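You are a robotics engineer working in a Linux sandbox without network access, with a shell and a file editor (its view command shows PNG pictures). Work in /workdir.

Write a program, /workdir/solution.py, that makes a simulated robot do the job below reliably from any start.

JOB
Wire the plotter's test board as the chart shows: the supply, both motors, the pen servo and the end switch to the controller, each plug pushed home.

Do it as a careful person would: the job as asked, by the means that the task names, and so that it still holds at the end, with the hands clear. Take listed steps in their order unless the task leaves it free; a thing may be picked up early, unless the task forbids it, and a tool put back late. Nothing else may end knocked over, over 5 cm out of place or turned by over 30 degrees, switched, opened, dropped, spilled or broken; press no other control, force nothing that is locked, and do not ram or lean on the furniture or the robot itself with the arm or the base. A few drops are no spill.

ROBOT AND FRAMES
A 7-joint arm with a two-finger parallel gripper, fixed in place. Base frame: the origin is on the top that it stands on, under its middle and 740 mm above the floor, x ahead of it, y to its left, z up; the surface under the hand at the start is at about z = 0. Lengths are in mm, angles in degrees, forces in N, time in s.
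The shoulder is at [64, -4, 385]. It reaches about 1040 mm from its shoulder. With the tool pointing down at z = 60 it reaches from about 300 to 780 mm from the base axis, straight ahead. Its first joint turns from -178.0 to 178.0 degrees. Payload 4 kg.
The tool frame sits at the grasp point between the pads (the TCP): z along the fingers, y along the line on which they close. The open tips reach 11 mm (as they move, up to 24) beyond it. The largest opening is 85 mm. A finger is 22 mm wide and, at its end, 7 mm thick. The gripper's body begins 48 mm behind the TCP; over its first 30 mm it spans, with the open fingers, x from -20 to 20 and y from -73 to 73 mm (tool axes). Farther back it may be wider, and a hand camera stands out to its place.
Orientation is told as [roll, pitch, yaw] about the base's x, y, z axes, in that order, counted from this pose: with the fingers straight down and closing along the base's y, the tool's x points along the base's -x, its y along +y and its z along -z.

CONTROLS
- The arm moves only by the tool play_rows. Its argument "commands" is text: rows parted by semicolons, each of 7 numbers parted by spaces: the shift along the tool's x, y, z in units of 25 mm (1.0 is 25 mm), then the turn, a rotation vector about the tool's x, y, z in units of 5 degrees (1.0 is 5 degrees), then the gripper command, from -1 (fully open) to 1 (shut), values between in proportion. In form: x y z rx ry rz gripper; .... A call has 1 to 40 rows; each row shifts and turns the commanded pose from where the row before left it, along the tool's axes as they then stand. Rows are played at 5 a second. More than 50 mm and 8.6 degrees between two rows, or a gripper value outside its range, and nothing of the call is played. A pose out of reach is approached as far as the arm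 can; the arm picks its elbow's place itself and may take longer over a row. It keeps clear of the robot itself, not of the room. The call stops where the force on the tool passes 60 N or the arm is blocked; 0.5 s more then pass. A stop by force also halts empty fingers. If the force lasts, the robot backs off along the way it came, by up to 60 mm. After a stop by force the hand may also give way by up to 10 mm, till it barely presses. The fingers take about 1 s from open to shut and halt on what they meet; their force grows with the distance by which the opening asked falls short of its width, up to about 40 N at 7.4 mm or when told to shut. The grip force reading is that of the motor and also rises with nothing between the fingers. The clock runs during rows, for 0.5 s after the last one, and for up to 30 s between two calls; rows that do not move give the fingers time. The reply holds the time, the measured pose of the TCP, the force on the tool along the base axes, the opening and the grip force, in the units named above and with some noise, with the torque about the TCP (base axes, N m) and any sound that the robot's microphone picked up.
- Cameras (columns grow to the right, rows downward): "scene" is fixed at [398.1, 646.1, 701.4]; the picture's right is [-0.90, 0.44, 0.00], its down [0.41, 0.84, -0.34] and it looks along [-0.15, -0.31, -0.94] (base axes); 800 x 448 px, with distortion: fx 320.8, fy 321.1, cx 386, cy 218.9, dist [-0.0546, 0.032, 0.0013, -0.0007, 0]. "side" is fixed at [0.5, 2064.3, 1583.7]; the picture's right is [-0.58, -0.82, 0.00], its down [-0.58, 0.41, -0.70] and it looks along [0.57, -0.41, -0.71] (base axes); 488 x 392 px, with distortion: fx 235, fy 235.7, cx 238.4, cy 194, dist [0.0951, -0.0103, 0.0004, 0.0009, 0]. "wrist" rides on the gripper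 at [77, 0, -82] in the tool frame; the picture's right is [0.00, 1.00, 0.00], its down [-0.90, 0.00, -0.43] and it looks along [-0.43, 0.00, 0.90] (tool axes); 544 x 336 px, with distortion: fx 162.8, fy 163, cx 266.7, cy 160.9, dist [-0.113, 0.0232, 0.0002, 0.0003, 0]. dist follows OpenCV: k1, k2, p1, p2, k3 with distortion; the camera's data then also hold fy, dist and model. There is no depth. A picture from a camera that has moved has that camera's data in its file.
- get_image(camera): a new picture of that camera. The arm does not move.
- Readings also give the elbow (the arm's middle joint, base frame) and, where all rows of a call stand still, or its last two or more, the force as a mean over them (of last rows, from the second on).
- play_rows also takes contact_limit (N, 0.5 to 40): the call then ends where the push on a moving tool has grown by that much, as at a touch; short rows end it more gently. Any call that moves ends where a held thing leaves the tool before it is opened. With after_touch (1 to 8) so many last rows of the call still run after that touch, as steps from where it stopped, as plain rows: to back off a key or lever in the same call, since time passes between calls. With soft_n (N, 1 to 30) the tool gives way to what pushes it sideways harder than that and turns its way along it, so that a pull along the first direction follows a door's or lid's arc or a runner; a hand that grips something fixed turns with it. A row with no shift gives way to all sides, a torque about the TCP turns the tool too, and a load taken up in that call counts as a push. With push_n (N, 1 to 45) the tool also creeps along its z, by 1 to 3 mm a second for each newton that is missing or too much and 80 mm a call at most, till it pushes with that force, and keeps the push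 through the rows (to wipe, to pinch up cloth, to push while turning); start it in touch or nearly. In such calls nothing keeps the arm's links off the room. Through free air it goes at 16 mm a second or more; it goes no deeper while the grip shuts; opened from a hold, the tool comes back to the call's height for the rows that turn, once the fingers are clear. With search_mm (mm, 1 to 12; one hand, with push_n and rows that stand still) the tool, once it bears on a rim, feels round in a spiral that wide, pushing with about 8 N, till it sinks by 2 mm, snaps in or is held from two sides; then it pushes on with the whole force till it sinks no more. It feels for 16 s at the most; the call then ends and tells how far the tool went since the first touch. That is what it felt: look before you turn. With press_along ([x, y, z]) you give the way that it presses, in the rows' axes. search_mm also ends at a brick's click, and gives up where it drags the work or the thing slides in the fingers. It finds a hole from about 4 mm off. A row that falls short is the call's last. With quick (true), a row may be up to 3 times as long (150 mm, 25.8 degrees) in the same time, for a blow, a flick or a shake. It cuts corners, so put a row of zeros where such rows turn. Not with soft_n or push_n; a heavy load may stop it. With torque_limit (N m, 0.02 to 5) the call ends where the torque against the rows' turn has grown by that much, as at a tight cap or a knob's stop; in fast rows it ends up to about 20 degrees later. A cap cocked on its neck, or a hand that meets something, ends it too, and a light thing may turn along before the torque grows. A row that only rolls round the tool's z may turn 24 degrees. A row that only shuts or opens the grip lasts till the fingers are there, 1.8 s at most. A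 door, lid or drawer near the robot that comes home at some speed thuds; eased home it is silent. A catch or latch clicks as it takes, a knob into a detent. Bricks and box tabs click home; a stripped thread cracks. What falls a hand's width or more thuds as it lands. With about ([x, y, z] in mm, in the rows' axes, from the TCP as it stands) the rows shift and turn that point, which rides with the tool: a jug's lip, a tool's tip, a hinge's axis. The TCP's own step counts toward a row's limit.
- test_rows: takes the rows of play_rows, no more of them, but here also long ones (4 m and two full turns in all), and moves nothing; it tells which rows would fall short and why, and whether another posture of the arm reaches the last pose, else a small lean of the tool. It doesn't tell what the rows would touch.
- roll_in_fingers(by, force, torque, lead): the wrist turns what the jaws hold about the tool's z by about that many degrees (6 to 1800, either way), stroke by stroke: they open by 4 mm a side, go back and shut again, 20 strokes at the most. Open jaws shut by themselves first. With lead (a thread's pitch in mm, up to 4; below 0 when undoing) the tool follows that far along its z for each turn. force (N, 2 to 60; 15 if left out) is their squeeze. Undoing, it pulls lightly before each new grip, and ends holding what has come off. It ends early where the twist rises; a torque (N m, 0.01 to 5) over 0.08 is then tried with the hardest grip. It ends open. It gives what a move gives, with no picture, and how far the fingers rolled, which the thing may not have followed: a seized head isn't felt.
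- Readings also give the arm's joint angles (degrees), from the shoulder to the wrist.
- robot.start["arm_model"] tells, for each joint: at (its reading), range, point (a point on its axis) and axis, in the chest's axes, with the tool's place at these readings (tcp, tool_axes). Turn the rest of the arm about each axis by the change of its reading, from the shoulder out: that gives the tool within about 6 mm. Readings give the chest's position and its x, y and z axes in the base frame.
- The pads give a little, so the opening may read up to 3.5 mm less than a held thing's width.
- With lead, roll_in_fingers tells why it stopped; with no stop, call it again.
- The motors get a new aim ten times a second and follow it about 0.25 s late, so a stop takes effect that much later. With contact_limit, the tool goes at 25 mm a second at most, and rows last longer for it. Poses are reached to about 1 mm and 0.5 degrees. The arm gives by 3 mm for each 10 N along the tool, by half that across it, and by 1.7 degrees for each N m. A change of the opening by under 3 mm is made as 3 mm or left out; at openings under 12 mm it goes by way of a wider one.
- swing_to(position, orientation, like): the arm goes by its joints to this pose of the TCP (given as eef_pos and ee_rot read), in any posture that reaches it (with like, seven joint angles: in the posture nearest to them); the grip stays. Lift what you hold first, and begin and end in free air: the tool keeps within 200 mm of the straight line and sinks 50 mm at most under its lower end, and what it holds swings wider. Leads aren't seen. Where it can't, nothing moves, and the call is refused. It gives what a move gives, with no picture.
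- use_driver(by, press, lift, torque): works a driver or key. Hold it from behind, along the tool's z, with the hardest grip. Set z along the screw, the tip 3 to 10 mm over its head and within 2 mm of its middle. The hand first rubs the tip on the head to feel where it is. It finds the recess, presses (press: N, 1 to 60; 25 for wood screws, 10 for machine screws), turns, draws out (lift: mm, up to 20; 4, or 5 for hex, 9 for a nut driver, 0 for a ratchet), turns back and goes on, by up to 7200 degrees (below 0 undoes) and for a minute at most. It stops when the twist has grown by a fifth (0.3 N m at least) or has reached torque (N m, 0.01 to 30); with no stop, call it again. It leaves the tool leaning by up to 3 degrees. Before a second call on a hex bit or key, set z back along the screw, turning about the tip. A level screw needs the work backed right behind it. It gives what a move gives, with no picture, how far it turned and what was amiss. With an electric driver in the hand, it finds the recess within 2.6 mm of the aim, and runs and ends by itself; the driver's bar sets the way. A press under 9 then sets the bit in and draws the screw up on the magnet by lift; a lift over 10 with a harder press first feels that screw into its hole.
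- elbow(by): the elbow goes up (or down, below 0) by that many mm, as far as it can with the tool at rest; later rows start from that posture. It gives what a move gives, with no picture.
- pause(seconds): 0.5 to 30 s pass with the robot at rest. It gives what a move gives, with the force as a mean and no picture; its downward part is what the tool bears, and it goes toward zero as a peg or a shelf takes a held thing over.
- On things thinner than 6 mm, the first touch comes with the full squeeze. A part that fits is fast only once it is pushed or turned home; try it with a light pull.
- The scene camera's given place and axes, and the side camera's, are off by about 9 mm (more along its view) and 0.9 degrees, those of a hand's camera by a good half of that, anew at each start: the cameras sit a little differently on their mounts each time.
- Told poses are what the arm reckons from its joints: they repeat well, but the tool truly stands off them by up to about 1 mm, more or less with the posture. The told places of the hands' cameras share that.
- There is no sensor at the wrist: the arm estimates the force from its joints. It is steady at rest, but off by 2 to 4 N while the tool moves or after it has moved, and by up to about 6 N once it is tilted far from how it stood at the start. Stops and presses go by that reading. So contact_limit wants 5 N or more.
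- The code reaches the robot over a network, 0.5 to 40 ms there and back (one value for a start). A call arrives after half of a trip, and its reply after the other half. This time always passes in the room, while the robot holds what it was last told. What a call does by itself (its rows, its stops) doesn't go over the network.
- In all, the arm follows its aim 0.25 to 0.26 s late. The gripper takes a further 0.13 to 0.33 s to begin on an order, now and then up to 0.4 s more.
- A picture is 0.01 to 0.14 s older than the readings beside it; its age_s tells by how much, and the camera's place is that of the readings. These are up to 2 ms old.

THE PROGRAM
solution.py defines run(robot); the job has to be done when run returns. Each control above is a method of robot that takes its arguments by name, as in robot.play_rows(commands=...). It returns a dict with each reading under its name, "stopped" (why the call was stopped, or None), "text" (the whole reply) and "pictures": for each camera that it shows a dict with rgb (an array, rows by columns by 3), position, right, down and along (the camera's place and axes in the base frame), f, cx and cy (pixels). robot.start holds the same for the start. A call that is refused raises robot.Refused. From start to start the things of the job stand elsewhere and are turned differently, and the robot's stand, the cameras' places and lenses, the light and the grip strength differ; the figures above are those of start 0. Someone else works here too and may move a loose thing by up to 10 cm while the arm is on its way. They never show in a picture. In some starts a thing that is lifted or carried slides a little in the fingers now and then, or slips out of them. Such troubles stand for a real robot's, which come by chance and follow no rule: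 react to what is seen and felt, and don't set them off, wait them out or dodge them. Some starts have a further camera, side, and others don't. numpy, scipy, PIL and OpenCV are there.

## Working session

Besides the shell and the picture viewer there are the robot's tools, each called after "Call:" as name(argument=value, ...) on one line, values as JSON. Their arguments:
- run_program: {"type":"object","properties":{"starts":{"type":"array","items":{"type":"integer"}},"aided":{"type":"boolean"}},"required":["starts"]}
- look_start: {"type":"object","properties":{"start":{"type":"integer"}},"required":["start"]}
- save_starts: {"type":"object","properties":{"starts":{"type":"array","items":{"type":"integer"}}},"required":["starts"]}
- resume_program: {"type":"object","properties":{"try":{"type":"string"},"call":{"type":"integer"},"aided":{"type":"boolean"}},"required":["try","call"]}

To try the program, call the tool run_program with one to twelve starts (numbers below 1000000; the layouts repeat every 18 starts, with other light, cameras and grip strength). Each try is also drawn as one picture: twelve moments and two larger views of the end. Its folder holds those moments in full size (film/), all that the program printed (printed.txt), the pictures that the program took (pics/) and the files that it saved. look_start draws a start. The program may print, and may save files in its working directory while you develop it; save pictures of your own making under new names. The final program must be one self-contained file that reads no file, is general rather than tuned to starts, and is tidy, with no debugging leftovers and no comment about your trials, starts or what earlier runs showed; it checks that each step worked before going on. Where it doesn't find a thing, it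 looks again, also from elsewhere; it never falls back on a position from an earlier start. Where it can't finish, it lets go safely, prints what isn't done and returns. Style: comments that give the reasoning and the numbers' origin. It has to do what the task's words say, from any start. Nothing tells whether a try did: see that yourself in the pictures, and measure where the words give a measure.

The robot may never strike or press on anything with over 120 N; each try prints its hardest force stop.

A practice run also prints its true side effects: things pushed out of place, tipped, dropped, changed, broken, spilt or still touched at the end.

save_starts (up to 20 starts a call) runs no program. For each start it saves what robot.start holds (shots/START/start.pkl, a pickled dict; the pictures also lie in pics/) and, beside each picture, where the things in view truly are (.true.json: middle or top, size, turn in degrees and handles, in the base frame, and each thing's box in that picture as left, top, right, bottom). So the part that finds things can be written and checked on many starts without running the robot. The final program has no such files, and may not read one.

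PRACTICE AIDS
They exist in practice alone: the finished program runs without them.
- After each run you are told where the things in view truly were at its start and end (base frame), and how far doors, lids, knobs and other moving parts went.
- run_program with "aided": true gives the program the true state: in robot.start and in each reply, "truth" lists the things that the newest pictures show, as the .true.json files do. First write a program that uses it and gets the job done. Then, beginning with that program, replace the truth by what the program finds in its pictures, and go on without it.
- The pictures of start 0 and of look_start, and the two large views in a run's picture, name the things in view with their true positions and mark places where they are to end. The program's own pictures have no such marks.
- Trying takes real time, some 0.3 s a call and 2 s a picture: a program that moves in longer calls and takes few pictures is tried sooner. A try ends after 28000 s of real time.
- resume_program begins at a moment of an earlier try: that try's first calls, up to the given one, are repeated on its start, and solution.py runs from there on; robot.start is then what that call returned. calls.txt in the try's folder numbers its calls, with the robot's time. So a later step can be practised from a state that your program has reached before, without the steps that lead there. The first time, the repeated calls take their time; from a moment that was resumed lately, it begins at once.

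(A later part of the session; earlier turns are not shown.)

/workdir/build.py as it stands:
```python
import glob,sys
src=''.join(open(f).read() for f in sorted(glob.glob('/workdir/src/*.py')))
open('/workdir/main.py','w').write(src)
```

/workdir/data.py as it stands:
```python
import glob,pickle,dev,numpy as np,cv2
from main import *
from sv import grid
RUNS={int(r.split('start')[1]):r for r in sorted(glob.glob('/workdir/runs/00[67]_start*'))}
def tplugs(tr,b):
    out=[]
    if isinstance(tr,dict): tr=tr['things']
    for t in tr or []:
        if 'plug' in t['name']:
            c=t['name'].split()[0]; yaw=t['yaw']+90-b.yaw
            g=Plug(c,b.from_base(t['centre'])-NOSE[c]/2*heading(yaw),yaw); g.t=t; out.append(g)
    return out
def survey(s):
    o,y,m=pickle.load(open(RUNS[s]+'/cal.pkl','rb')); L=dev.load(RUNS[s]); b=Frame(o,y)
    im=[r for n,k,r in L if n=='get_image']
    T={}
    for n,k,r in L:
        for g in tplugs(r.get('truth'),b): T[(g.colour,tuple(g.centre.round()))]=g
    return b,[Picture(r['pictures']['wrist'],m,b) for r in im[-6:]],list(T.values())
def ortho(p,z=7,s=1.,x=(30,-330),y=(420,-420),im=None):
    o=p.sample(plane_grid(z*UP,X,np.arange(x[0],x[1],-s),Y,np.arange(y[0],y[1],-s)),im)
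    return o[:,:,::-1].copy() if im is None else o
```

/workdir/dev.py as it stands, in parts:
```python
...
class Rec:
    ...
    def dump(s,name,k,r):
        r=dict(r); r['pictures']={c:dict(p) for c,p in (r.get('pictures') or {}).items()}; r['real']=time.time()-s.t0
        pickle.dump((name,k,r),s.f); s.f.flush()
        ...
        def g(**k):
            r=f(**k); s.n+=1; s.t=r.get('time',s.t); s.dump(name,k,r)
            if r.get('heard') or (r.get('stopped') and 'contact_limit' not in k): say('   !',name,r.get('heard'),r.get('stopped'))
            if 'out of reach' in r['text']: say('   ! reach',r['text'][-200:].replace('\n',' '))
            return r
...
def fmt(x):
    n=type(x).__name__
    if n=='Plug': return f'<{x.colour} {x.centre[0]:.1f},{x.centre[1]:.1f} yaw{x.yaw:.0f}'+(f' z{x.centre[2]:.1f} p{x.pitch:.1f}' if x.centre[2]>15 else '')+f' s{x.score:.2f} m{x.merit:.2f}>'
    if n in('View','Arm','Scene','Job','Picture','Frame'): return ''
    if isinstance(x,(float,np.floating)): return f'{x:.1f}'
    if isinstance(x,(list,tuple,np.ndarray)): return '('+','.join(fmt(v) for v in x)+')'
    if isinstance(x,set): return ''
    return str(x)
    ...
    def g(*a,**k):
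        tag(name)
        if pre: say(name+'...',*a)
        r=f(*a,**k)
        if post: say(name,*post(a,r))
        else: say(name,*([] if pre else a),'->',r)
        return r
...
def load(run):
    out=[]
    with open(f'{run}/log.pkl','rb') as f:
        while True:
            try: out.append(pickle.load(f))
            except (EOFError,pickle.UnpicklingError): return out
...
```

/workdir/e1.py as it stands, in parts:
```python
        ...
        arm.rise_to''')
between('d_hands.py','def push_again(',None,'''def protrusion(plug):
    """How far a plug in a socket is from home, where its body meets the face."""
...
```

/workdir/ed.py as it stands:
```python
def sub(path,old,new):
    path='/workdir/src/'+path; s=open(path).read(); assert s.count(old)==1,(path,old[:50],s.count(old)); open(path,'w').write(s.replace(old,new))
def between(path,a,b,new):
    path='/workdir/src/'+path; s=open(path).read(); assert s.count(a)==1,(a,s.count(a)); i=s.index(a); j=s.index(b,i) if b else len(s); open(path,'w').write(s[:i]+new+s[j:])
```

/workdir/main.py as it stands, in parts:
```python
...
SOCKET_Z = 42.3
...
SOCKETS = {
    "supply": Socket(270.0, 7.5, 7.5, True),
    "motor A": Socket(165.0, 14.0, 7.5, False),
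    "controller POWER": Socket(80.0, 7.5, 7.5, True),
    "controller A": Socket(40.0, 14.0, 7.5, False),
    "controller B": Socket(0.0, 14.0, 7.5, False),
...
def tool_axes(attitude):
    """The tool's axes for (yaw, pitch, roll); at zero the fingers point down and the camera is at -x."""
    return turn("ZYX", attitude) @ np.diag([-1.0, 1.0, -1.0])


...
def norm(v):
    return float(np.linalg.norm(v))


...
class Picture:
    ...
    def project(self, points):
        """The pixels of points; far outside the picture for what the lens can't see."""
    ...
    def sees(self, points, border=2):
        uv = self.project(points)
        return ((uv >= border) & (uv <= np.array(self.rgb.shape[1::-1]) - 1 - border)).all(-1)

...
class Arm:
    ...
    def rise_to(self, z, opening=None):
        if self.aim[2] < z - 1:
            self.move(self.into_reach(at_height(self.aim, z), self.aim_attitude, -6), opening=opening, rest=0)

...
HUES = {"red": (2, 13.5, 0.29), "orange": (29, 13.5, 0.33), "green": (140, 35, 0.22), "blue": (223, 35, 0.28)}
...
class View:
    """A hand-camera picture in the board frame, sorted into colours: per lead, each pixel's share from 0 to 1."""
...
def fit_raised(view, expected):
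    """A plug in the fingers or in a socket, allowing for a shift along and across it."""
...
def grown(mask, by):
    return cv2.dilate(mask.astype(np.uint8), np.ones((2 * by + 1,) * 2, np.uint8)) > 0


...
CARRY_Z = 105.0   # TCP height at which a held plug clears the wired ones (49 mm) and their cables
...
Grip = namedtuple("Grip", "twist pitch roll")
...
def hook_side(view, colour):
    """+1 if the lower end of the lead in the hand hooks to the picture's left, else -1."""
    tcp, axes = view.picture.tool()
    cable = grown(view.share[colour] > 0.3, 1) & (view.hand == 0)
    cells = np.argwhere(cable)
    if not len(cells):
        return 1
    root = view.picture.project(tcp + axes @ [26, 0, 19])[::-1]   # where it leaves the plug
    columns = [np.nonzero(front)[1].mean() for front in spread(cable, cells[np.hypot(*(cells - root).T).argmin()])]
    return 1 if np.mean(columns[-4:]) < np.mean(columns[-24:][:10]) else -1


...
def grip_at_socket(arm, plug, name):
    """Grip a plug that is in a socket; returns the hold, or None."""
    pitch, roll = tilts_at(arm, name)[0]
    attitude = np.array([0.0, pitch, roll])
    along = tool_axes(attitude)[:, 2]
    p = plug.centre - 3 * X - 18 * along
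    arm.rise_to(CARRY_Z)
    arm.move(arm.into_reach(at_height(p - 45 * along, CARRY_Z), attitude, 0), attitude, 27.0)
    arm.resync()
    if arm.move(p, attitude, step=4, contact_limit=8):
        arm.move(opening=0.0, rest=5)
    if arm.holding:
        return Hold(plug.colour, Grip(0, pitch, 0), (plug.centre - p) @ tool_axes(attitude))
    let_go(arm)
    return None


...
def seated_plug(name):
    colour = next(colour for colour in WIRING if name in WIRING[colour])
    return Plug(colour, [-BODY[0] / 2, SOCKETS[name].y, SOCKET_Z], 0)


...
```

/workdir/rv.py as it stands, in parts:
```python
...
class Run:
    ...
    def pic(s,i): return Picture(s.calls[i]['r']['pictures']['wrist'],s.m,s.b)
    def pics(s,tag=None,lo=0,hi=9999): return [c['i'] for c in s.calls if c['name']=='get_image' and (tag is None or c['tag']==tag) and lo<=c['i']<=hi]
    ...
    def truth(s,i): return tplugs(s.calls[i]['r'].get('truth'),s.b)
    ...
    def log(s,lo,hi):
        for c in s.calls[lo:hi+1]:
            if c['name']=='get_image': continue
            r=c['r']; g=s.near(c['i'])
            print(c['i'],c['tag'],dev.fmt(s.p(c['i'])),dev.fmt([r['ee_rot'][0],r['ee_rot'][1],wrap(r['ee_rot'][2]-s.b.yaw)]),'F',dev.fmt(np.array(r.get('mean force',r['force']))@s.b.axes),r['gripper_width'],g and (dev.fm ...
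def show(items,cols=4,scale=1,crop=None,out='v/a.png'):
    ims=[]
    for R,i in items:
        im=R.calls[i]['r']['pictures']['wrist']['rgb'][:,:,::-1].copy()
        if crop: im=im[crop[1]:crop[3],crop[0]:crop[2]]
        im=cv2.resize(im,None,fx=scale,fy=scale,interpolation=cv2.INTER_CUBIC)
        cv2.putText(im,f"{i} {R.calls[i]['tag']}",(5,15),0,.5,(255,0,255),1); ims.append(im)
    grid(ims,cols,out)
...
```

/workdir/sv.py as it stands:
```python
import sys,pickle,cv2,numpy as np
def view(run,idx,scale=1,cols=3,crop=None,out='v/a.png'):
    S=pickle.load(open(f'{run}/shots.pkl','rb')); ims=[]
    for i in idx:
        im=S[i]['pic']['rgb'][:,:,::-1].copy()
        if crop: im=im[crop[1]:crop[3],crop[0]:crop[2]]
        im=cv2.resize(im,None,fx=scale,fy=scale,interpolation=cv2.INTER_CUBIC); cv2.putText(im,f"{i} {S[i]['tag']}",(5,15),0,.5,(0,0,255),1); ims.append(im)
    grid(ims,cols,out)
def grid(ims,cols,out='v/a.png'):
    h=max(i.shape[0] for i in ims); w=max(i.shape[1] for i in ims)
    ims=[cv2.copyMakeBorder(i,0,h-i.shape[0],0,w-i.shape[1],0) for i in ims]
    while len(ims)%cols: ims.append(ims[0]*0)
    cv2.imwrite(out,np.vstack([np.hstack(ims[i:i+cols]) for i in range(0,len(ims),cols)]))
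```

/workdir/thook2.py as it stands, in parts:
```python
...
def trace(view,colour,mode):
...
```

View /workdir/v/a.png

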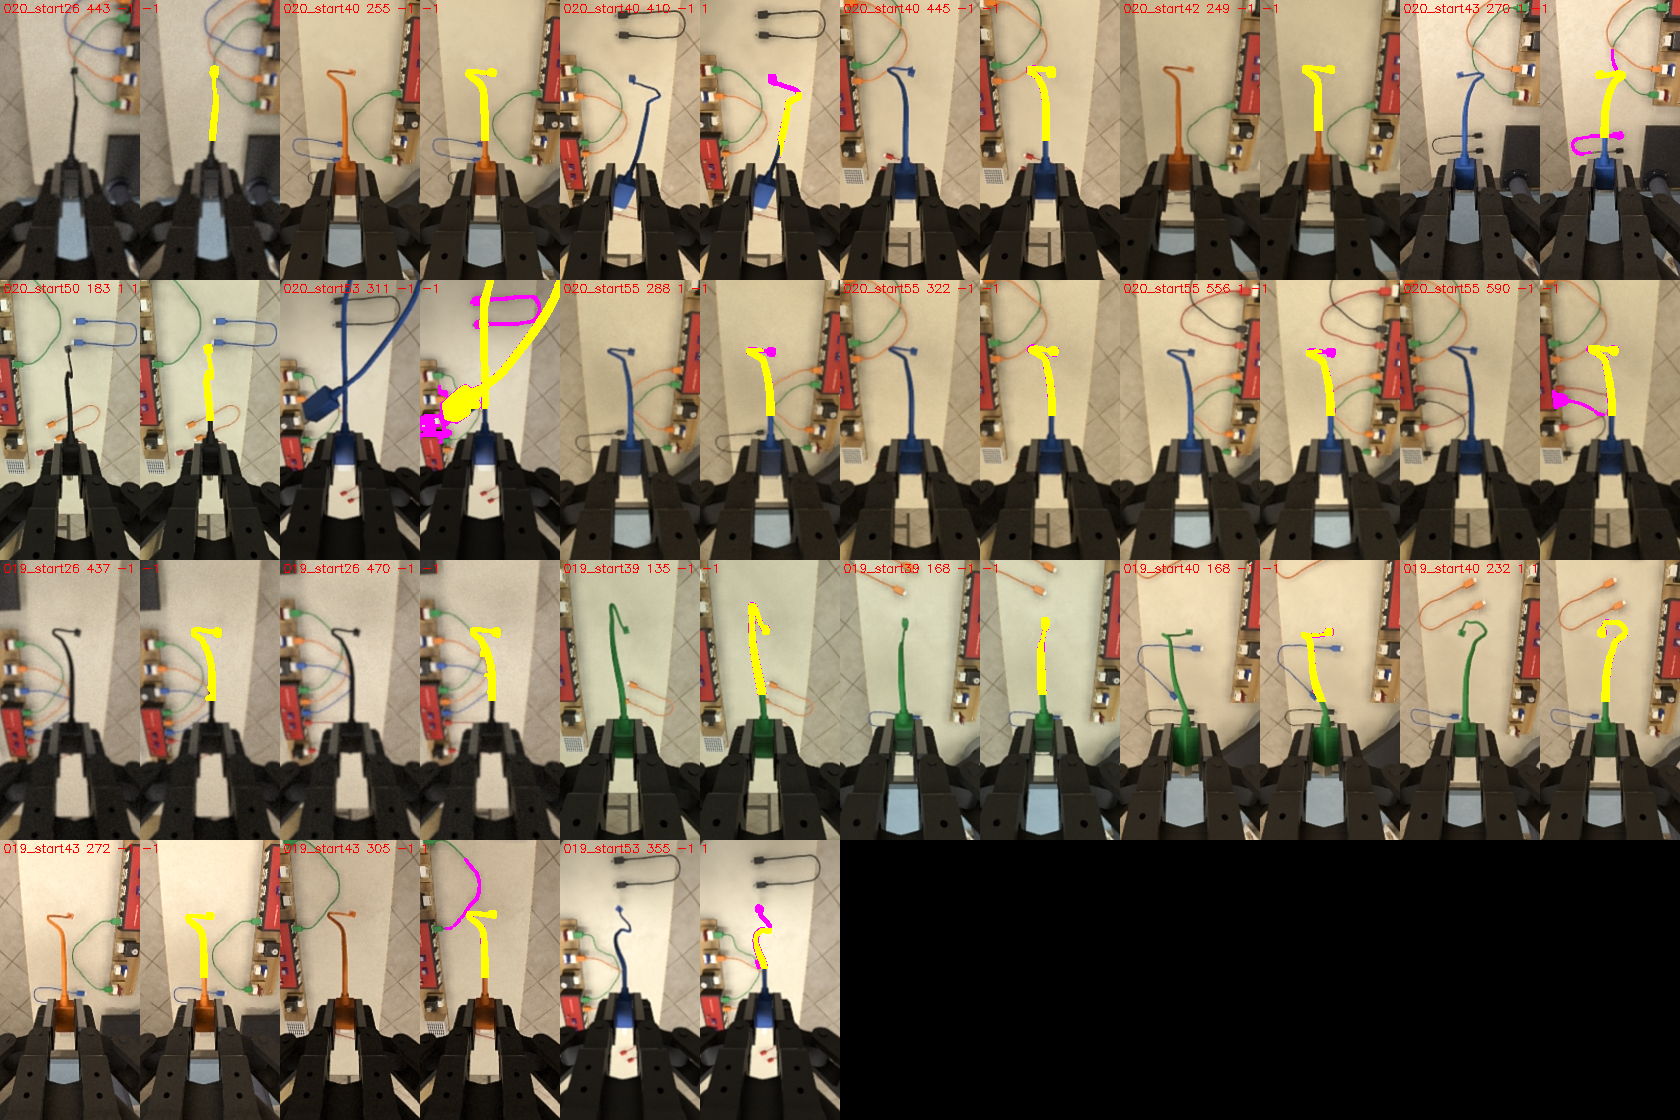

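```bash
cd /workdir && python3 - <<'EOF'
from ed import *
sub('d_hands.py','''    cable = grown(view.share[colour] > 0.3, 1) & (view.hand == 0)
''','''    own = view.share[colour] > 0.3
    shaded = (view.share["black"] > 0.2) & grown(own, 12) if colour in HUES else False   # thin, far stretches look black
    cable = grown(own | shaded, 1) & (view.hand == 0)
''')
EOF
python3 build.py && python3 - <<'EOF'
import pickle
from main import *
items=pickle.load(open('hooks.pkl','rb'))
sel=[it for it in items if it[0].startswith('runs/020')]+[items[i] for i in (0,1,46,47,48,49,57,58,len(items)-13)]
for run,pi,col,res,p,w in sel: print(run,pi,col,res,hook_side(View(p,w),col))
import collections
print(collections.Counter((it[0],it[2],hook_side(View(it[4],it[5]),it[2])) for it in items if '019' in it[0]))
EOF
grep -n "push_again\|audit" runs/020_start42/trace.txt | head; grep -n -B12 -A3 "push_again" runs/020_start42/trace.txt | cut -c1-200 | head -60
```

```text
runs/020_start26 443 black -1 -1
runs/020_start40 255 orange -1 -1
runs/020_start40 410 blue -1 1
runs/020_start40 445 blue -1 -1
runs/020_start42 249 orange -1 -1
runs/020_start43 270 blue 1 1
runs/020_start50 183 black 1 1
runs/020_start53 311 blue -1 -1
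runs/020_start55 288 blue 1 -1
runs/020_start55 322 blue -1 -1
runs/020_start55 556 blue 1 -1
runs/020_start55 590 blue -1 -1
runs/019_start26 437 black 1 -1
runs/019_start26 470 black 1 -1
runs/019_start39 135 green 1 -1
runs/019_start39 168 green -1 -1
runs/019_start40 168 green 1 -1
runs/019_start40 232 green 1 1
runs/019_start43 272 orange 1 -1
runs/019_start43 305 orange 1 -1
runs/019_start53 355 blue 1 1
Counter({('runs/019_start43', 'orange', -1): 50, ('runs/019_start26', 'black', -1): 46, ('runs/019_start40', 'green', -1): 7, ('runs/019_start39', 'green', -1): 2, ('runs/019_start40', 'green', 1): 2, ('runs/019_start53', 'blue', 1): 1})
88:[230 443s] audit...  (pen servo,controller PEN)
90:[238 464s] push_again controller PEN
93:[240 467s] audit 3
229:[580 1087s] audit...  
241:[602 1118s] push_again controller STOP
246:[604 1120s] audit 10
78-[218 418s] __init__ <orange -20.8,-58.5 yaw36 s0.81 m0.94> <blue -98.2,-331.5 yaw-4 s0.78 m0.94> <blue -107.1,-384.7 yaw-4 s0.77 m0.92> <red -76.7,260.7 yaw-6 s0.77 m0.96> <red -69.6,320.3 yaw-6 s0
79-[218 418s] choose wire orange (<orange -20.8,-58.5 yaw36 s0.81 m0.94>,controller PEN) {'ora': [32], 'blu': [340, 340], 'red': [340, 340], 'bla': [340, 340]}
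80-[218 418s] wire done False
81-[224 429s] search ()
82-[224 429s] __init__ <orange -22.0,-58.0 yaw-162 s0.51 m0.71> <blue -98.1,-331.2 yaw-4 s0.77 m0.95> <blue -107.2,-384.7 yaw-4 s0.76 m0.91> <red -76.7,261.0 yaw-6 s0.78 m0.97> <red -70.0,320.7 yaw-6 
83-[224 429s] choose wire orange (<orange -22.0,-58.0 yaw-162 s0.51 m0.71>,controller PEN) {'ora': [3], 'blu': [340, 340], 'red': [340, 340], 'bla': [340, 340]}
84-[224 429s] wire done False
85-[230 443s] search ()
86-[230 443s] __init__ <orange -22.6,-58.6 yaw-164 s0.49 m0.70> <blue -97.8,-331.7 yaw-6 s0.78 m0.94> <blue -107.4,-384.7 yaw-6 s0.77 m0.91> <red -76.7,260.8 yaw-6 s0.78 m0.97> <red -70.0,320.4 yaw-6 
87-[230 443s] choose start_over orange (orange) {'ora': [2], 'blu': [340, 340], 'red': [340, 340], 'bla': [340, 340]}
88-[230 443s] audit...  (pen servo,controller PEN)
89-[232 453s] fit_raised <orange -26.0,-54.8 yaw0 z42.3 p0.0 s0.40 m0.35> shift (-13.0,-14.8,0.0)
90:[238 464s] push_again controller PEN
91-[238 464s] fit_raised <orange -13.4,-224.3 yaw0 z42.3 p0.0 s0.91 m0.72> shift (-0.4,0.7,0.0)
92-[240 467s] fit_raised <orange -13.8,-225.1 yaw0 z42.3 p0.0 s0.94 m0.72> shift (-0.8,-0.1,0.0)
93-[240 467s] audit 3
--
229-[580 1087s] audit...  
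230-[583 1090s] fit_raised <black -12.2,269.8 yaw0 z42.3 p0.0 s0.92 m0.75> shift (0.8,-0.2,0.0)
231-[583 1090s] fit_raised <red -12.0,164.9 yaw0 z42.3 p0.0 s0.88 m0.81> shift (1.0,-0.1,0.0)
232-[585 1092s] fit_raised <red -12.2,165.0 yaw0 z42.3 p0.0 s0.91 m0.80> shift (0.8,0.0,0.0)
233-[585 1092s] fit_raised <black -12.8,79.1 yaw0 z42.3 p0.0 s0.89 m0.69> shift (0.2,-0.9,0.0)
234-[585 1092s] fit_raised <red -12.2,39.1 yaw0 z42.3 p0.0 s0.90 m0.79> shift (0.8,-0.9,0.0)
235-[587 1094s] fit_raised <red -12.6,39.9 yaw0 z42.3 p0.0 s0.91 m0.79> shift (0.4,-0.1,0.0)
236-[587 1094s] fit_raised <blue -12.6,-0.7 yaw0 z42.3 p0.0 s0.90 m0.79> shift (0.4,-0.7,0.0)
237-[587 1094s] fit_raised <orange -13.0,-40.0 yaw0 z42.3 p0.0 s0.92 m0.73> shift (0.0,0.0,0.0)
238-[587 1094s] fit_raised <green -15.8,-82.5 yaw0 z42.3 p0.0 s0.81 m0.75> shift (-2.8,-2.5,0.0)
239-[589 1097s] fit_raised <green -16.0,-83.8 yaw0 z42.3 p0.0 s0.75 m0.66> shift (-3.0,-3.8,0.0)
240-[598 1112s] push 22.0 x (9.6,4.7,1.6) F (-17.8,6.7,0.3)
241:[602 1118s] push_again controller STOP
242-[602 1118s] fit_raised <blue -12.6,-155.2 yaw0 z42.3 p0.0 s0.86 m0.78> shift (0.4,-0.2,0.0)
243-[602 1118s] fit_raised <orange -12.0,-226.3 yaw0 z42.3 p0.0 s0.92 m0.73> shift (1.0,-1.3,0.0)
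244-[604 1120s] fit_raised <orange -13.0,-224.7 yaw0 z42.3 p0.0 s0.94 m0.72> shift (0.0,0.3,0.0)
```

```bash
cd /workdir && python3 - <<'EOF'
from ed import *
sub('d_hands.py','''    p = plug.centre - 3 * X - 18 * along
    arm.rise_to(CARRY_Z)''','''    centre = np.array([plug.centre[0], SOCKETS[name].y, SOCKET_Z])   # the socket fixes all but its depth
    p = centre - 3 * X - 18 * along
    arm.rise_to(CARRY_Z)''')
sub('d_hands.py','''Grip(0, pitch, 0), (plug.centre - p) @ tool_axes(attitude))''','''Grip(0, pitch, 0), (centre - p) @ tool_axes(attitude))''')
EOF
python3 build.py && python3 - <<'EOF'
from rv import *
R=Run('020_start42')
I=R.pics(lo=586,hi=590); print(I)
show([(R,i) for i in I],cols=2,scale=1.6)
EOF
python3 -m pyflakes main.py 2>&1 | head; awk '{ if (length($0) > 125) print FILENAME": "FNR": "length($0) }' main.py
```

```text
[587, 589]
python3.13: No module named pyflakes
```

View /workdir/v/a.png

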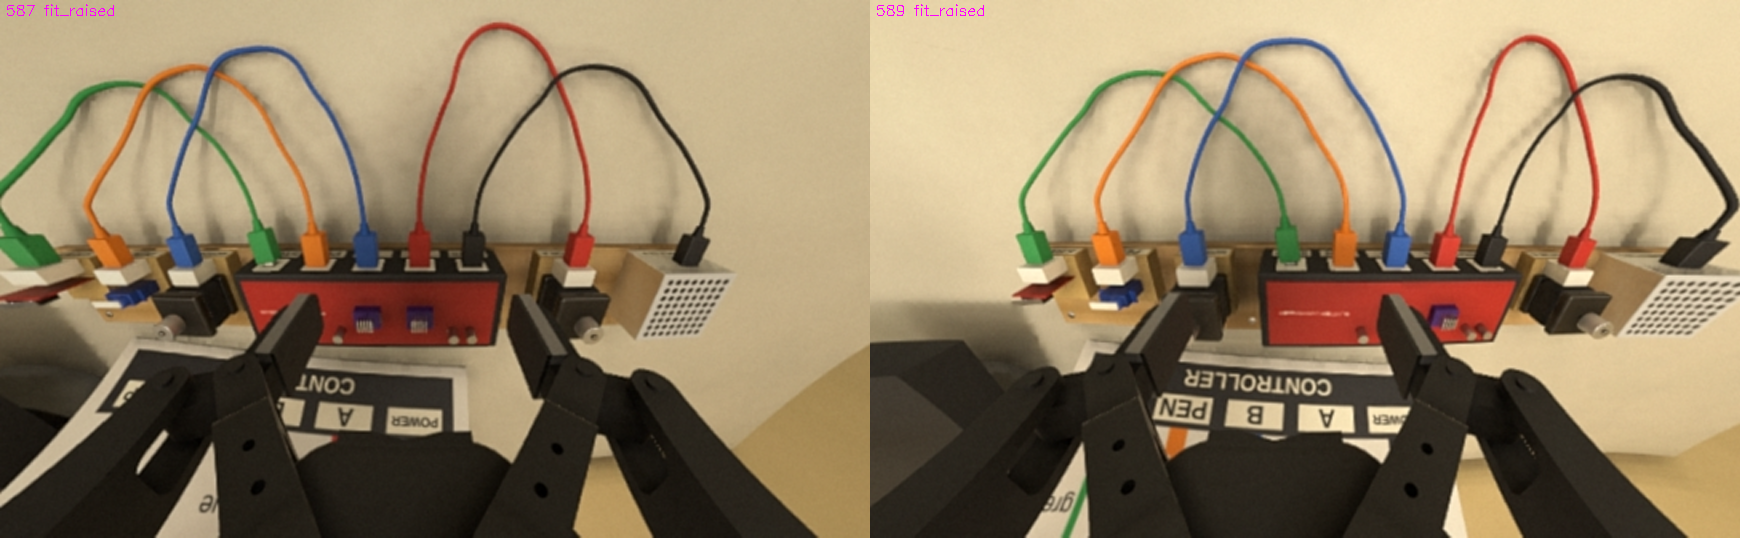

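```bash
cd /workdir && python3 - <<'EOF'
from rv import *
R=Run('020_start42')
I=R.pics(lo=586,hi=606); print(I)
ims=[]
for i in I:
    p=R.pic(i); c=p.project([-13,-80,42.3]).astype(int)
    im=p.rgb[c[1]-40:c[1]+30,max(c[0]-45,0):c[0]+45,::-1]
    ims.append(cv2.resize(im,(540,420),interpolation=cv2.INTER_CUBIC))
grid(ims,3,'v/a.png')
EOF
ls runs/020_start42; grep -n "STOP" runs/020_start42/trace.txt | cut -c1-200; sed -n 1,40p runs/020_start42/trace.txt | cut -c1-170
```

```text
[587, 589, 604, 606]
calls.txt
film
film.png
log.pkl
pics
printed.txt
solution.py
trace.txt
46:[122 258s] choose wire green (<green -108.2,-123.8 yaw62 s0.71 m0.89>,controller STOP) {'gre': [340], 'ora': [340, 340], 'blu': [340, 340], 'red': [340, 340], 'bla': [340, 340]}
54:[143 293s] insert controller STOP True
241:[602 1118s] push_again controller STOP
[15 25s] locate_board (498.4,283.7,-0.4) -89.8 (4.2,5.9,1.3,-1.6,9.2,-3.3)
[22 38s] search ()
[22 38s] __init__ <green -129.2,-28.5 yaw-40 s0.78 m0.97> <green -91.8,18.8 yaw-39 s0.72 m0.91> <orange -99.7,168.0 yaw-8 s0.88 m0.97> <orange -107.5,108.7 yaw-6 s0.81 m0
[22 38s] choose move_aside blue (<blue -85.7,-215.2 yaw15 s0.77 m0.93>) {'gre': [340, 340], 'ora': [340, 340], 'blu': [340, 340], 'red': [340, 340], 'bla': [340, 340]}
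[24 51s] hover_over (0,0,0) <blue -85.8,-215.0 yaw16 s0.91 m1.03>
[28 57s] touch_down -0.2
[32 62s] pick (28.0,0.0) (blue,(0,0,0),(-2.0,-0.0,18.7)) w 16.0
[34 77s] hang (-112.9,-284.0,420.5) (17.0,-0.2,-0.1)
[34 77s] spot_for <blue -100.0,-329.0 yaw0 s0.00 m0.00>
[40 92s] lay_out 1 (-100.0,-391.0,6.5) (-100.0,-329.0,6.5) 180
[42 93s] fit_raised <blue -97.9,-329.8 yaw0 z86.6 p-0.3 s0.88 m0.78> shift (1.6,-0.6,0.0)
[42 93s] see_held 1.6 0.9
[45 98s] touch_down 2.0
[47 101s] put_down True
[47 101s] move_aside done True
[54 111s] search ()
[54 111s] __init__ <green -129.3,-28.2 yaw-39 s0.76 m0.96> <green -92.1,19.0 yaw-39 s0.72 m0.92> <orange -100.0,168.2 yaw-8 s0.87 m0.97> <orange -107.8,108.9 yaw-6 s0.80 
[54 111s] choose move_aside black (<black -52.2,-122.6 yaw15 s0.81 m0.96>) {'gre': [340, 340], 'ora': [340, 340], 'blu': [340, 340], 'red': [340, 340], 'bla': [340, 340]}
[56 124s] hover_over (0,0,0) <black -52.0,-122.4 yaw15 s0.94 m1.01>
[60 129s] touch_down 0.0
[64 134s] pick (28.0,0.0) (black,(0,0,0),(-1.4,0.0,18.6)) w 16.0
[66 148s] hang (-108.9,-77.8,421.2) (14.6,0.2,0.3)
[66 148s] spot_for <black -100.0,-496.0 yaw0 s0.00 m0.00>
[72 167s] lay_out -1 (-100.0,-434.0,6.5) (-100.0,-496.0,6.5) 180
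[74 168s] fit_raised <black -100.5,-497.7 yaw-0 z86.7 p0.5 s0.95 m0.70> shift (0.4,-0.2,-0.0)
[74 168s] see_held 0.4 1.0
[77 173s] touch_down 2.9
[79 176s] put_down True
[79 176s] move_aside done True
[86 185s] search ()
[86 185s] __init__ <green -129.2,-28.0 yaw-39 s0.76 m0.94> <green -91.8,18.9 yaw-39 s0.74 m0.94> <orange -100.3,167.7 yaw-8 s0.87 m0.97> <orange -107.8,108.4 yaw-6 s0.81 
[86 185s] choose wire_hanging green (<green -129.2,-28.0 yaw-39 s0.76 m0.94>,end switch) {'gre': [340, 340], 'ora': [340, 340], 'blu': [340, 340], 'red': [340, 340], 'bla
[88 195s] hover_over (0,0,0) <green -129.0,-27.9 yaw-38 s0.89 m1.06>
[92 200s] touch_down -0.4
[96 206s] pick (28.0,0.0) (green,(0,0,0),(-1.5,0.0,19.1)) w 16.0
[98 220s] hang (-123.9,47.2,420.4) (-37.5,3.1,0.1)
[104 234s] lay_out -1 (-115.0,-105.0,0.0) (-50.0,-295.0,0.0) 125
[107 237s] fit_raised <green -34.5,-297.1 yaw-0 z43.1 p0.1 s0.85 m0.77> shift (-1.2,-0.5,0.0)
[107 237s] see_held -1.2 0.9
[112 244s]    ! play_rows snap None
```

View /workdir/v/a.png

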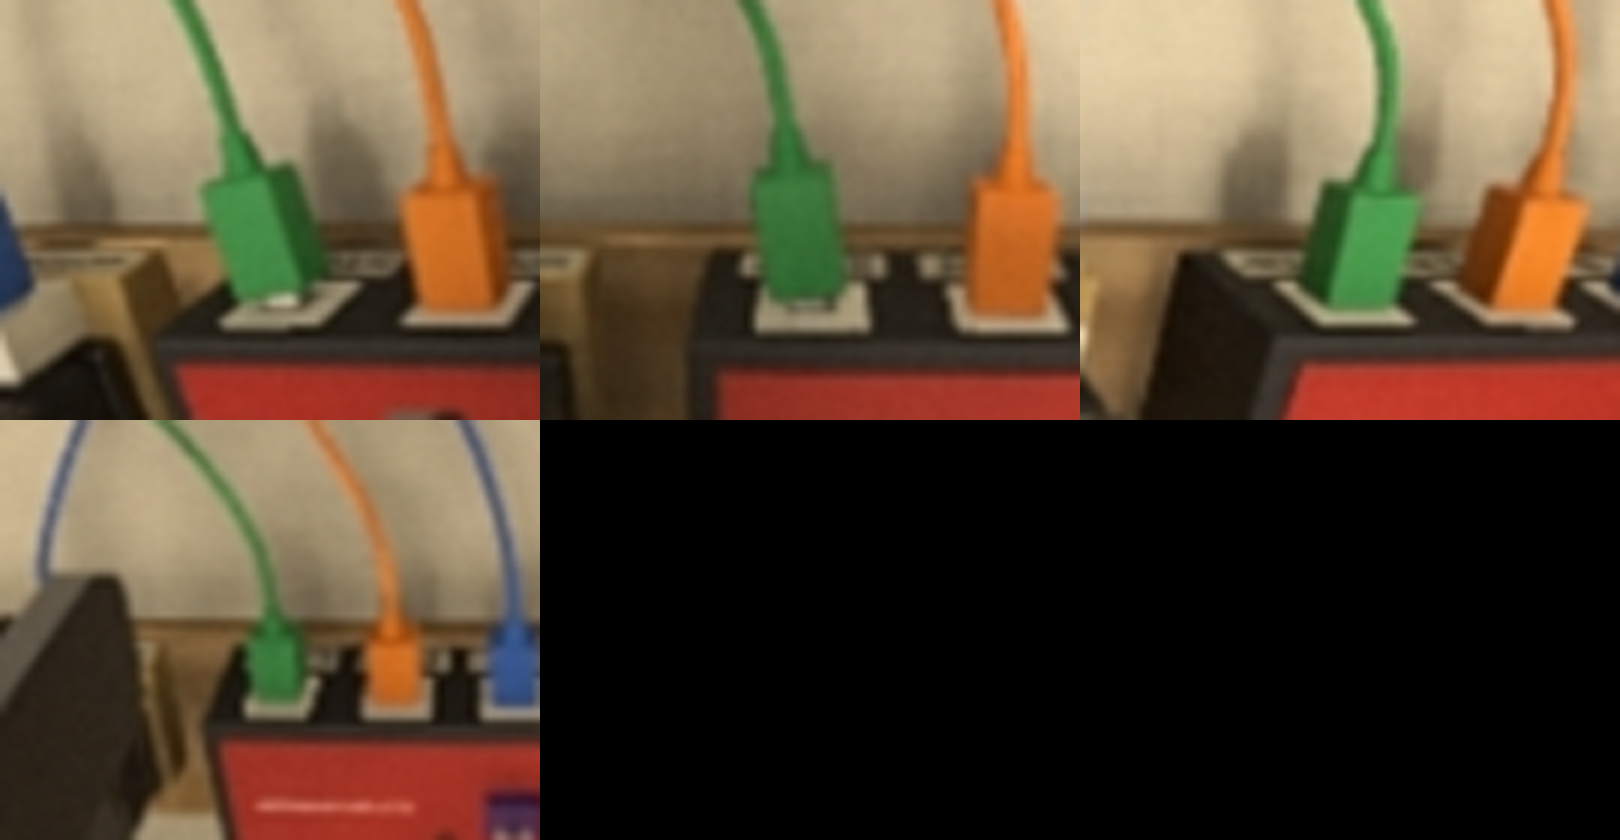

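```bash
cd /workdir && sed -n 44,58p runs/020_start42/trace.txt | cut -c1-170; grep -n '!' runs/020_start42/trace.txt | cut -c1-150; python3 - <<'EOF'
from rv import *
R=Run('020_start42')
R.log(130,145); R.log(590,602)
ims=[]
for i in R.pics(lo=130,hi=606):
    p=R.pic(i); c=p.project([-13,-80,42.3]).astype(int)
    if not p.sees(np.array([-13,-80,42.3]),40) or norm(p.place-[-13,-80,42])>290: continue
    v=View(p,R.calls[i]['st']['gripper_width']); g=fit_raised(v,seated_plug('controller STOP'))
    print(i,R.calls[i]['tag'],dev.fmt(g))
    im=p.rgb[c[1]-20:c[1]+20,c[0]-25:c[0]+25,::-1]
    im=cv2.resize(im,(200,160),interpolation=cv2.INTER_CUBIC); cv2.putText(im,str(i),(3,14),0,.5,(255,0,255),1); ims.append(im)
grid(ims,8,'v/a.png')
EOF
```

```text
[122 258s] search ()
[122 258s] __init__ <green -108.2,-123.8 yaw62 s0.71 m0.89> <orange -100.3,168.2 yaw-8 s0.86 m0.96> <orange -107.9,108.9 yaw-6 s0.79 m0.94> <blue -98.1,-331.5 yaw-4 s0.79
[122 258s] choose wire green (<green -108.2,-123.8 yaw62 s0.71 m0.89>,controller STOP) {'gre': [340], 'ora': [340, 340], 'blu': [340, 340], 'red': [340, 340], 'bla': [340
[124 267s] hover_over (0,0,0) <green -107.5,-122.8 yaw62 s0.90 m1.06>
[128 274s] touch_down -0.3
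[132 279s] pick (28.0,0.0) (green,(0,0,0),(-1.8,-0.0,19.3)) w 16.0
[135 282s] fit_raised <green -34.9,-80.7 yaw0 z42.4 p0.1 s0.86 m0.78> shift (0.6,-0.6,-0.0)
[135 282s] see_held 0.6 0.9
[142 292s]    ! play_rows snap None
[142 292s] push 16.0 x (8.1,-0.2,0.2) F (-15.4,-0.7,-5.1)
[143 293s] insert controller STOP True
[145 296s] wire done True
[152 306s] search ()
[152 306s] __init__ <orange -100.0,168.1 yaw-8 s0.86 m0.97> <orange -107.5,109.0 yaw-6 s0.80 m0.95> <blue -98.2,-331.3 yaw-4 s0.78 m0.96> <blue -107.0,-385.1 yaw-6 s0.77 
[152 306s] choose wire orange (<orange -107.5,109.0 yaw-6 s0.80 m0.95>,pen servo) {'ora': [340, 340], 'blu': [340, 340], 'red': [340, 340], 'bla': [340, 340]}
40:[112 244s]    ! play_rows snap None
52:[142 292s]    ! play_rows snap None
64:[172 342s]    ! play_rows snap None
74:[194 379s]    ! play_rows thud None
94:[244 477s]    ! play_rows pop None
123:[320 644s]    ! play_rows snap None
135:[350 694s]    ! play_rows snap None
149:[388 768s]    ! play_rows snap None
162:[418 816s]    ! play_rows snap None
174:[449 864s]    ! play_rows snap None
198:[504 955s]    ! play_rows snap None
212:[543 1032s]    ! play_rows snap None
225:[577 1082s]    ! play_rows snap None
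130 touch_down (-108.3,-124.5,25.8) (0.4,-0.1,61.9) F (-2.3,-1.5,-0.6) 16.0 ('(-106.6,-121.6,7.4)', 90, [0.0, 13.0], 62)  
131 touch_down (-108.0,-125.4,50.6) (0.3,-0.1,62.0) F (0.7,-1.3,-0.6) 16.0 ('(-106.6,-122.6,32.4)', 90, [25.0, 38.0], 62)  
132 touch_down (-108.3,-125.3,105.4) (0.2,-0.1,61.9) F (2.1,-0.5,-0.8) 16.0 ('(-106.6,-122.6,86.4)', 90, [80.0, 93.0], 62)  
133 insert (-44.7,-80.0,105.4) (0.2,0.1,0.2) F (-1.5,-0.7,-1.8) 16.0 ('(-41.5,-79.3,86.4)', 90, [79.0, 93.0], 0)  
134 insert (-37.0,-79.6,61.8) (0.3,0.1,0.4) F (-0.0,-1.0,-0.1) 16.0 ('(-34.5,-79.4,43.4)', 90, [36.0, 49.0], 1)  
136 fit_raised (-27.5,-79.5,61.8) (-0.2,0.3,-0.1) F (-0.1,-1.3,-0.2) 16.0 ('(-24.5,-79.3,42.4)', 89, [36.0, 49.0], 0)  
137 fit_raised (-27.0,-78.7,61.5) (0.0,-0.4,-0.1) F (-1.0,-0.3,-1.0) 16.0 ('(-23.5,-78.3,42.4)', 90, [36.0, 49.0], 0)  
138 fit_raised (-27.0,-78.8,61.5) (0.3,0.0,-0.1) F (0.3,-0.3,0.2) 16.0 ('(-23.5,-78.3,42.4)', 90, [36.0, 49.0], 0)  
139 push (-27.0,-78.8,61.4) (0.3,0.0,-0.1) F (0.2,-0.4,0.2) 16.0 ('(-23.5,-78.3,42.4)', 90, [35.0, 49.0], 0)  
140 push (-19.9,-79.0,61.9) (-0.1,1.1,0.3) F (-10.8,-1.7,-3.5) 16.0 ('(-17.5,-78.4,42.4)', 89, [35.0, 49.0], 1)  
141 push (-19.3,-78.8,62.0) (-0.1,1.4,0.4) F (-14.8,-2.2,-2.0) 16.0 ('(-16.5,-78.4,43.4)', 88, [35.0, 50.0], 1)  
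142 push (-15.2,-79.0,61.8) (-0.1,1.3,0.3) F (-15.4,-0.7,-5.1) 16.0 ('(-12.5,-78.5,42.4)', 88, [35.0, 49.0], 1) snap 
143 push (-15.5,-78.8,61.5) (-0.2,0.4,0.0) F (-4.7,-0.7,-1.4) 16.0 ('(-12.5,-78.4,42.4)', 89, [35.0, 49.0], 0)  
144 push (-15.1,-77.8,61.5) (-0.2,0.4,0.0) F (-1.6,-1.2,-0.9) 26.8 ('(-12.5,-78.4,42.4)', 89, [35.0, 49.0], 0)  
145 push (-14.7,-78.6,96.6) (-0.2,0.4,0.0) F (-1.2,-1.5,-0.7) 26.8 ('(-12.5,-78.4,42.4)', 89, [35.0, 49.0], 0)  
590 push_again (-18.5,-83.5,104.9) (-0.1,0.0,0.1) F (0.4,-0.6,-0.7) 26.8 ('(-15.5,-80.9,41.4)', 95, [33.0, 49.0], 8)  
591 push_again (-18.3,-83.6,60.3) (-0.1,0.0,0.1) F (-1.3,-2.0,0.1) 26.8 ('(-15.5,-80.9,41.4)', 95, [33.0, 49.0], 8)  
592 push_again (-18.1,-79.2,61.0) (0.4,0.0,0.1) F (0.3,3.1,-0.6) 16.0 ('(-15.5,-78.4,41.4)', 94, [33.0, 49.0], 1)  
593 push (-18.1,-79.2,61.0) (0.4,0.0,0.2) F (0.9,4.4,-0.8) 16.0 ('(-15.5,-78.4,41.4)', 94, [33.0, 49.0], 1)  
594 push (-17.8,-79.2,61.2) (0.8,0.6,-0.1) F (-5.5,6.0,-0.7) 16.0 ('(-15.5,-78.4,41.4)', 93, [34.0, 49.0], 1)  
595 push (-16.0,-79.2,61.3) (0.7,0.7,-0.1) F (-7.5,4.8,0.5) 16.0 ('(-14.5,-78.4,41.4)', 93, [34.0, 49.0], 1)  
596 push (-14.9,-79.1,61.6) (0.8,1.0,0.0) F (-9.7,5.9,0.1) 16.0 ('(-12.5,-78.5,41.4)', 93, [34.0, 49.0], 1)  
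597 push (-14.6,-79.1,61.8) (0.9,1.5,0.0) F (-15.2,5.9,0.4) 16.0 ('(-12.5,-78.5,42.4)', 92, [34.0, 49.0], 1)  
598 push (-14.4,-79.1,61.9) (0.9,1.8,0.1) F (-17.8,6.7,0.3) 16.0 ('(-12.5,-78.5,42.4)', 92, [34.0, 49.0], 1)  
599 push (-15.1,-78.9,61.4) (0.6,0.2,-0.3) F (-1.5,5.4,-0.7) 16.0 ('(-12.5,-78.4,41.4)', 94, [34.0, 49.0], 0)  
600 push (-15.1,-78.8,61.4) (0.6,0.2,-0.3) F (-0.5,-1.2,-1.0) 27.2 ('(-12.5,-78.4,41.4)', 93, [34.0, 49.0], 0)  
601 push (-13.7,-83.2,95.9) (0.4,-0.1,-0.3) F (-0.3,-2.4,-1.9) 27.2 ('(-12.5,-78.4,41.4)', 93, [34.0, 49.0], 0)  
602 push (-14.5,-83.6,105.7) (0.4,-0.1,-0.3) F (1.2,-2.6,-0.4) 27.2 ('(-12.5,-78.4,41.4)', 93, [34.0, 49.0], 0)  
135 see_held <green -34.8,-80.8 yaw0 z42.3 p0.0 s0.86 m0.78>
154 hover_over <green -11.4,-81.2 yaw0 z42.3 p0.0 s0.11 m0.32>
165 see_held <green -12.0,-78.3 yaw0 z42.3 p0.0 s0.89 m0.79>
184 hover_over <green -11.6,-79.8 yaw0 z42.3 p0.0 s0.92 m0.78>
210 search <green -12.6,-80.3 yaw0 z42.3 p0.0 s0.87 m0.77>
218 search <green -12.6,-81.2 yaw0 z42.3 p0.0 s0.81 m0.77>
232 audit <green -13.4,-80.4 yaw0 z42.3 p0.0 s0.86 m0.80>
240 fit_raised <green -16.4,-83.9 yaw0 z42.3 p0.0 s0.49 m0.45>
257 see_held <green -15.2,-82.3 yaw0 z42.3 p0.0 s0.70 m0.66>
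271 hover_over <green -15.8,-84.1 yaw0 z42.3 p0.0 s0.84 m0.69>
293 hover_over <green -16.4,-82.9 yaw0 z42.3 p0.0 s0.57 m0.45>
312 see_held <green -16.6,-83.4 yaw0 z42.3 p0.0 s0.64 m0.50>
332 hover_over <green -15.8,-82.9 yaw0 z42.3 p0.0 s0.71 m0.59>
343 see_held <green -16.8,-83.1 yaw0 z42.3 p0.0 s0.35 m0.39>
381 see_held <green -16.2,-83.0 yaw0 z42.3 p0.0 s0.66 m0.51>
400 hover_over <green -16.0,-82.5 yaw0 z42.3 p0.0 s0.86 m0.70>
411 see_held <green -16.6,-82.0 yaw0 z42.3 p0.0 s0.84 m0.74>
441 see_held <green -16.2,-82.0 yaw0 z42.3 p0.0 s0.85 m0.77>
566 see_held <green -16.6,-80.7 yaw0 z42.3 p0.0 s0.89 m0.79>
587 fit_raised <green -15.8,-82.5 yaw0 z42.3 p0.0 s0.81 m0.75>
589 fit_raised <green -16.0,-83.8 yaw0 z42.3 p0.0 s0.75 m0.66>
604 fit_raised <green -14.2,-80.0 yaw0 z42.3 p0.0 s0.81 m0.75>
```

View /workdir/v/a.png

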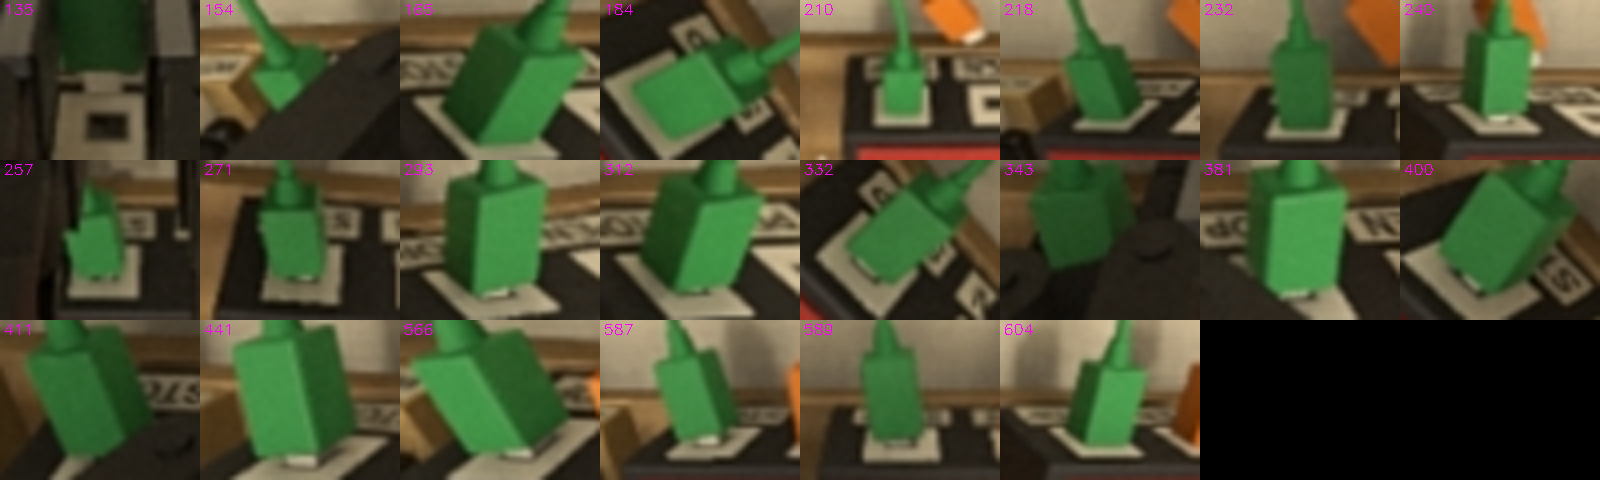

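```bash
cd /workdir && cat > taudit.py <<'EOF'
import glob,re,sys,pickle
from rv import *
from multiprocessing import Pool
def one(run):
    try: R=Run(run)
    except Exception as e: return []
    tr=open(run+'/trace.txt').read().splitlines()
    A=[int(l[1:].split()[0]) for l in tr if 'audit...' in l]
    if not A: return []
    out=[]
    for i in R.pics(lo=A[-1]):
        c=R.calls[i]
        if c['tag'] not in('audit','fit_raised'): continue
        p=R.pic(i); T=R.truth(i)
        if abs(R.p(i)[2]-140)>25: continue
        out.append((run,i,p,R.p(i),[(g.colour,g.centre,g.yaw,g.t.get('tilt')) for g in T]))
    return out
runs=sorted(sum((glob.glob(f'runs/0{k}_*') for k in range(14,21)),[]))
with Pool(6) as P: L=sum(P.map(one,runs),[])
pickle.dump(L,open('audit.pkl','wb')); print(len(runs),len(L))
EOF
python3 taudit.py; nproc; sed -n 1,60p data.py
```

```text
66 164
2
import glob,pickle,dev,numpy as np,cv2
from main import *
from sv import grid
RUNS={int(r.split('start')[1]):r for r in sorted(glob.glob('/workdir/runs/00[67]_start*'))}
def tplugs(tr,b):
    out=[]
    if isinstance(tr,dict): tr=tr['things']
    for t in tr or []:
        if 'plug' in t['name']:
            c=t['name'].split()[0]; yaw=t['yaw']+90-b.yaw
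            g=Plug(c,b.from_base(t['centre'])-NOSE[c]/2*heading(yaw),yaw); g.t=t; out.append(g)
    return out
def survey(s):
    o,y,m=pickle.load(open(RUNS[s]+'/cal.pkl','rb')); L=dev.load(RUNS[s]); b=Frame(o,y)
    im=[r for n,k,r in L if n=='get_image']
    T={}
    for n,k,r in L:
        for g in tplugs(r.get('truth'),b): T[(g.colour,tuple(g.centre.round()))]=g
    return b,[Picture(r['pictures']['wrist'],m,b) for r in im[-6:]],list(T.values())
def ortho(p,z=7,s=1.,x=(30,-330),y=(420,-420),im=None):
    o=p.sample(plane_grid(z*UP,X,np.arange(x[0],x[1],-s),Y,np.arange(y[0],y[1],-s)),im)
    return o[:,:,::-1].copy() if im is None else o
```

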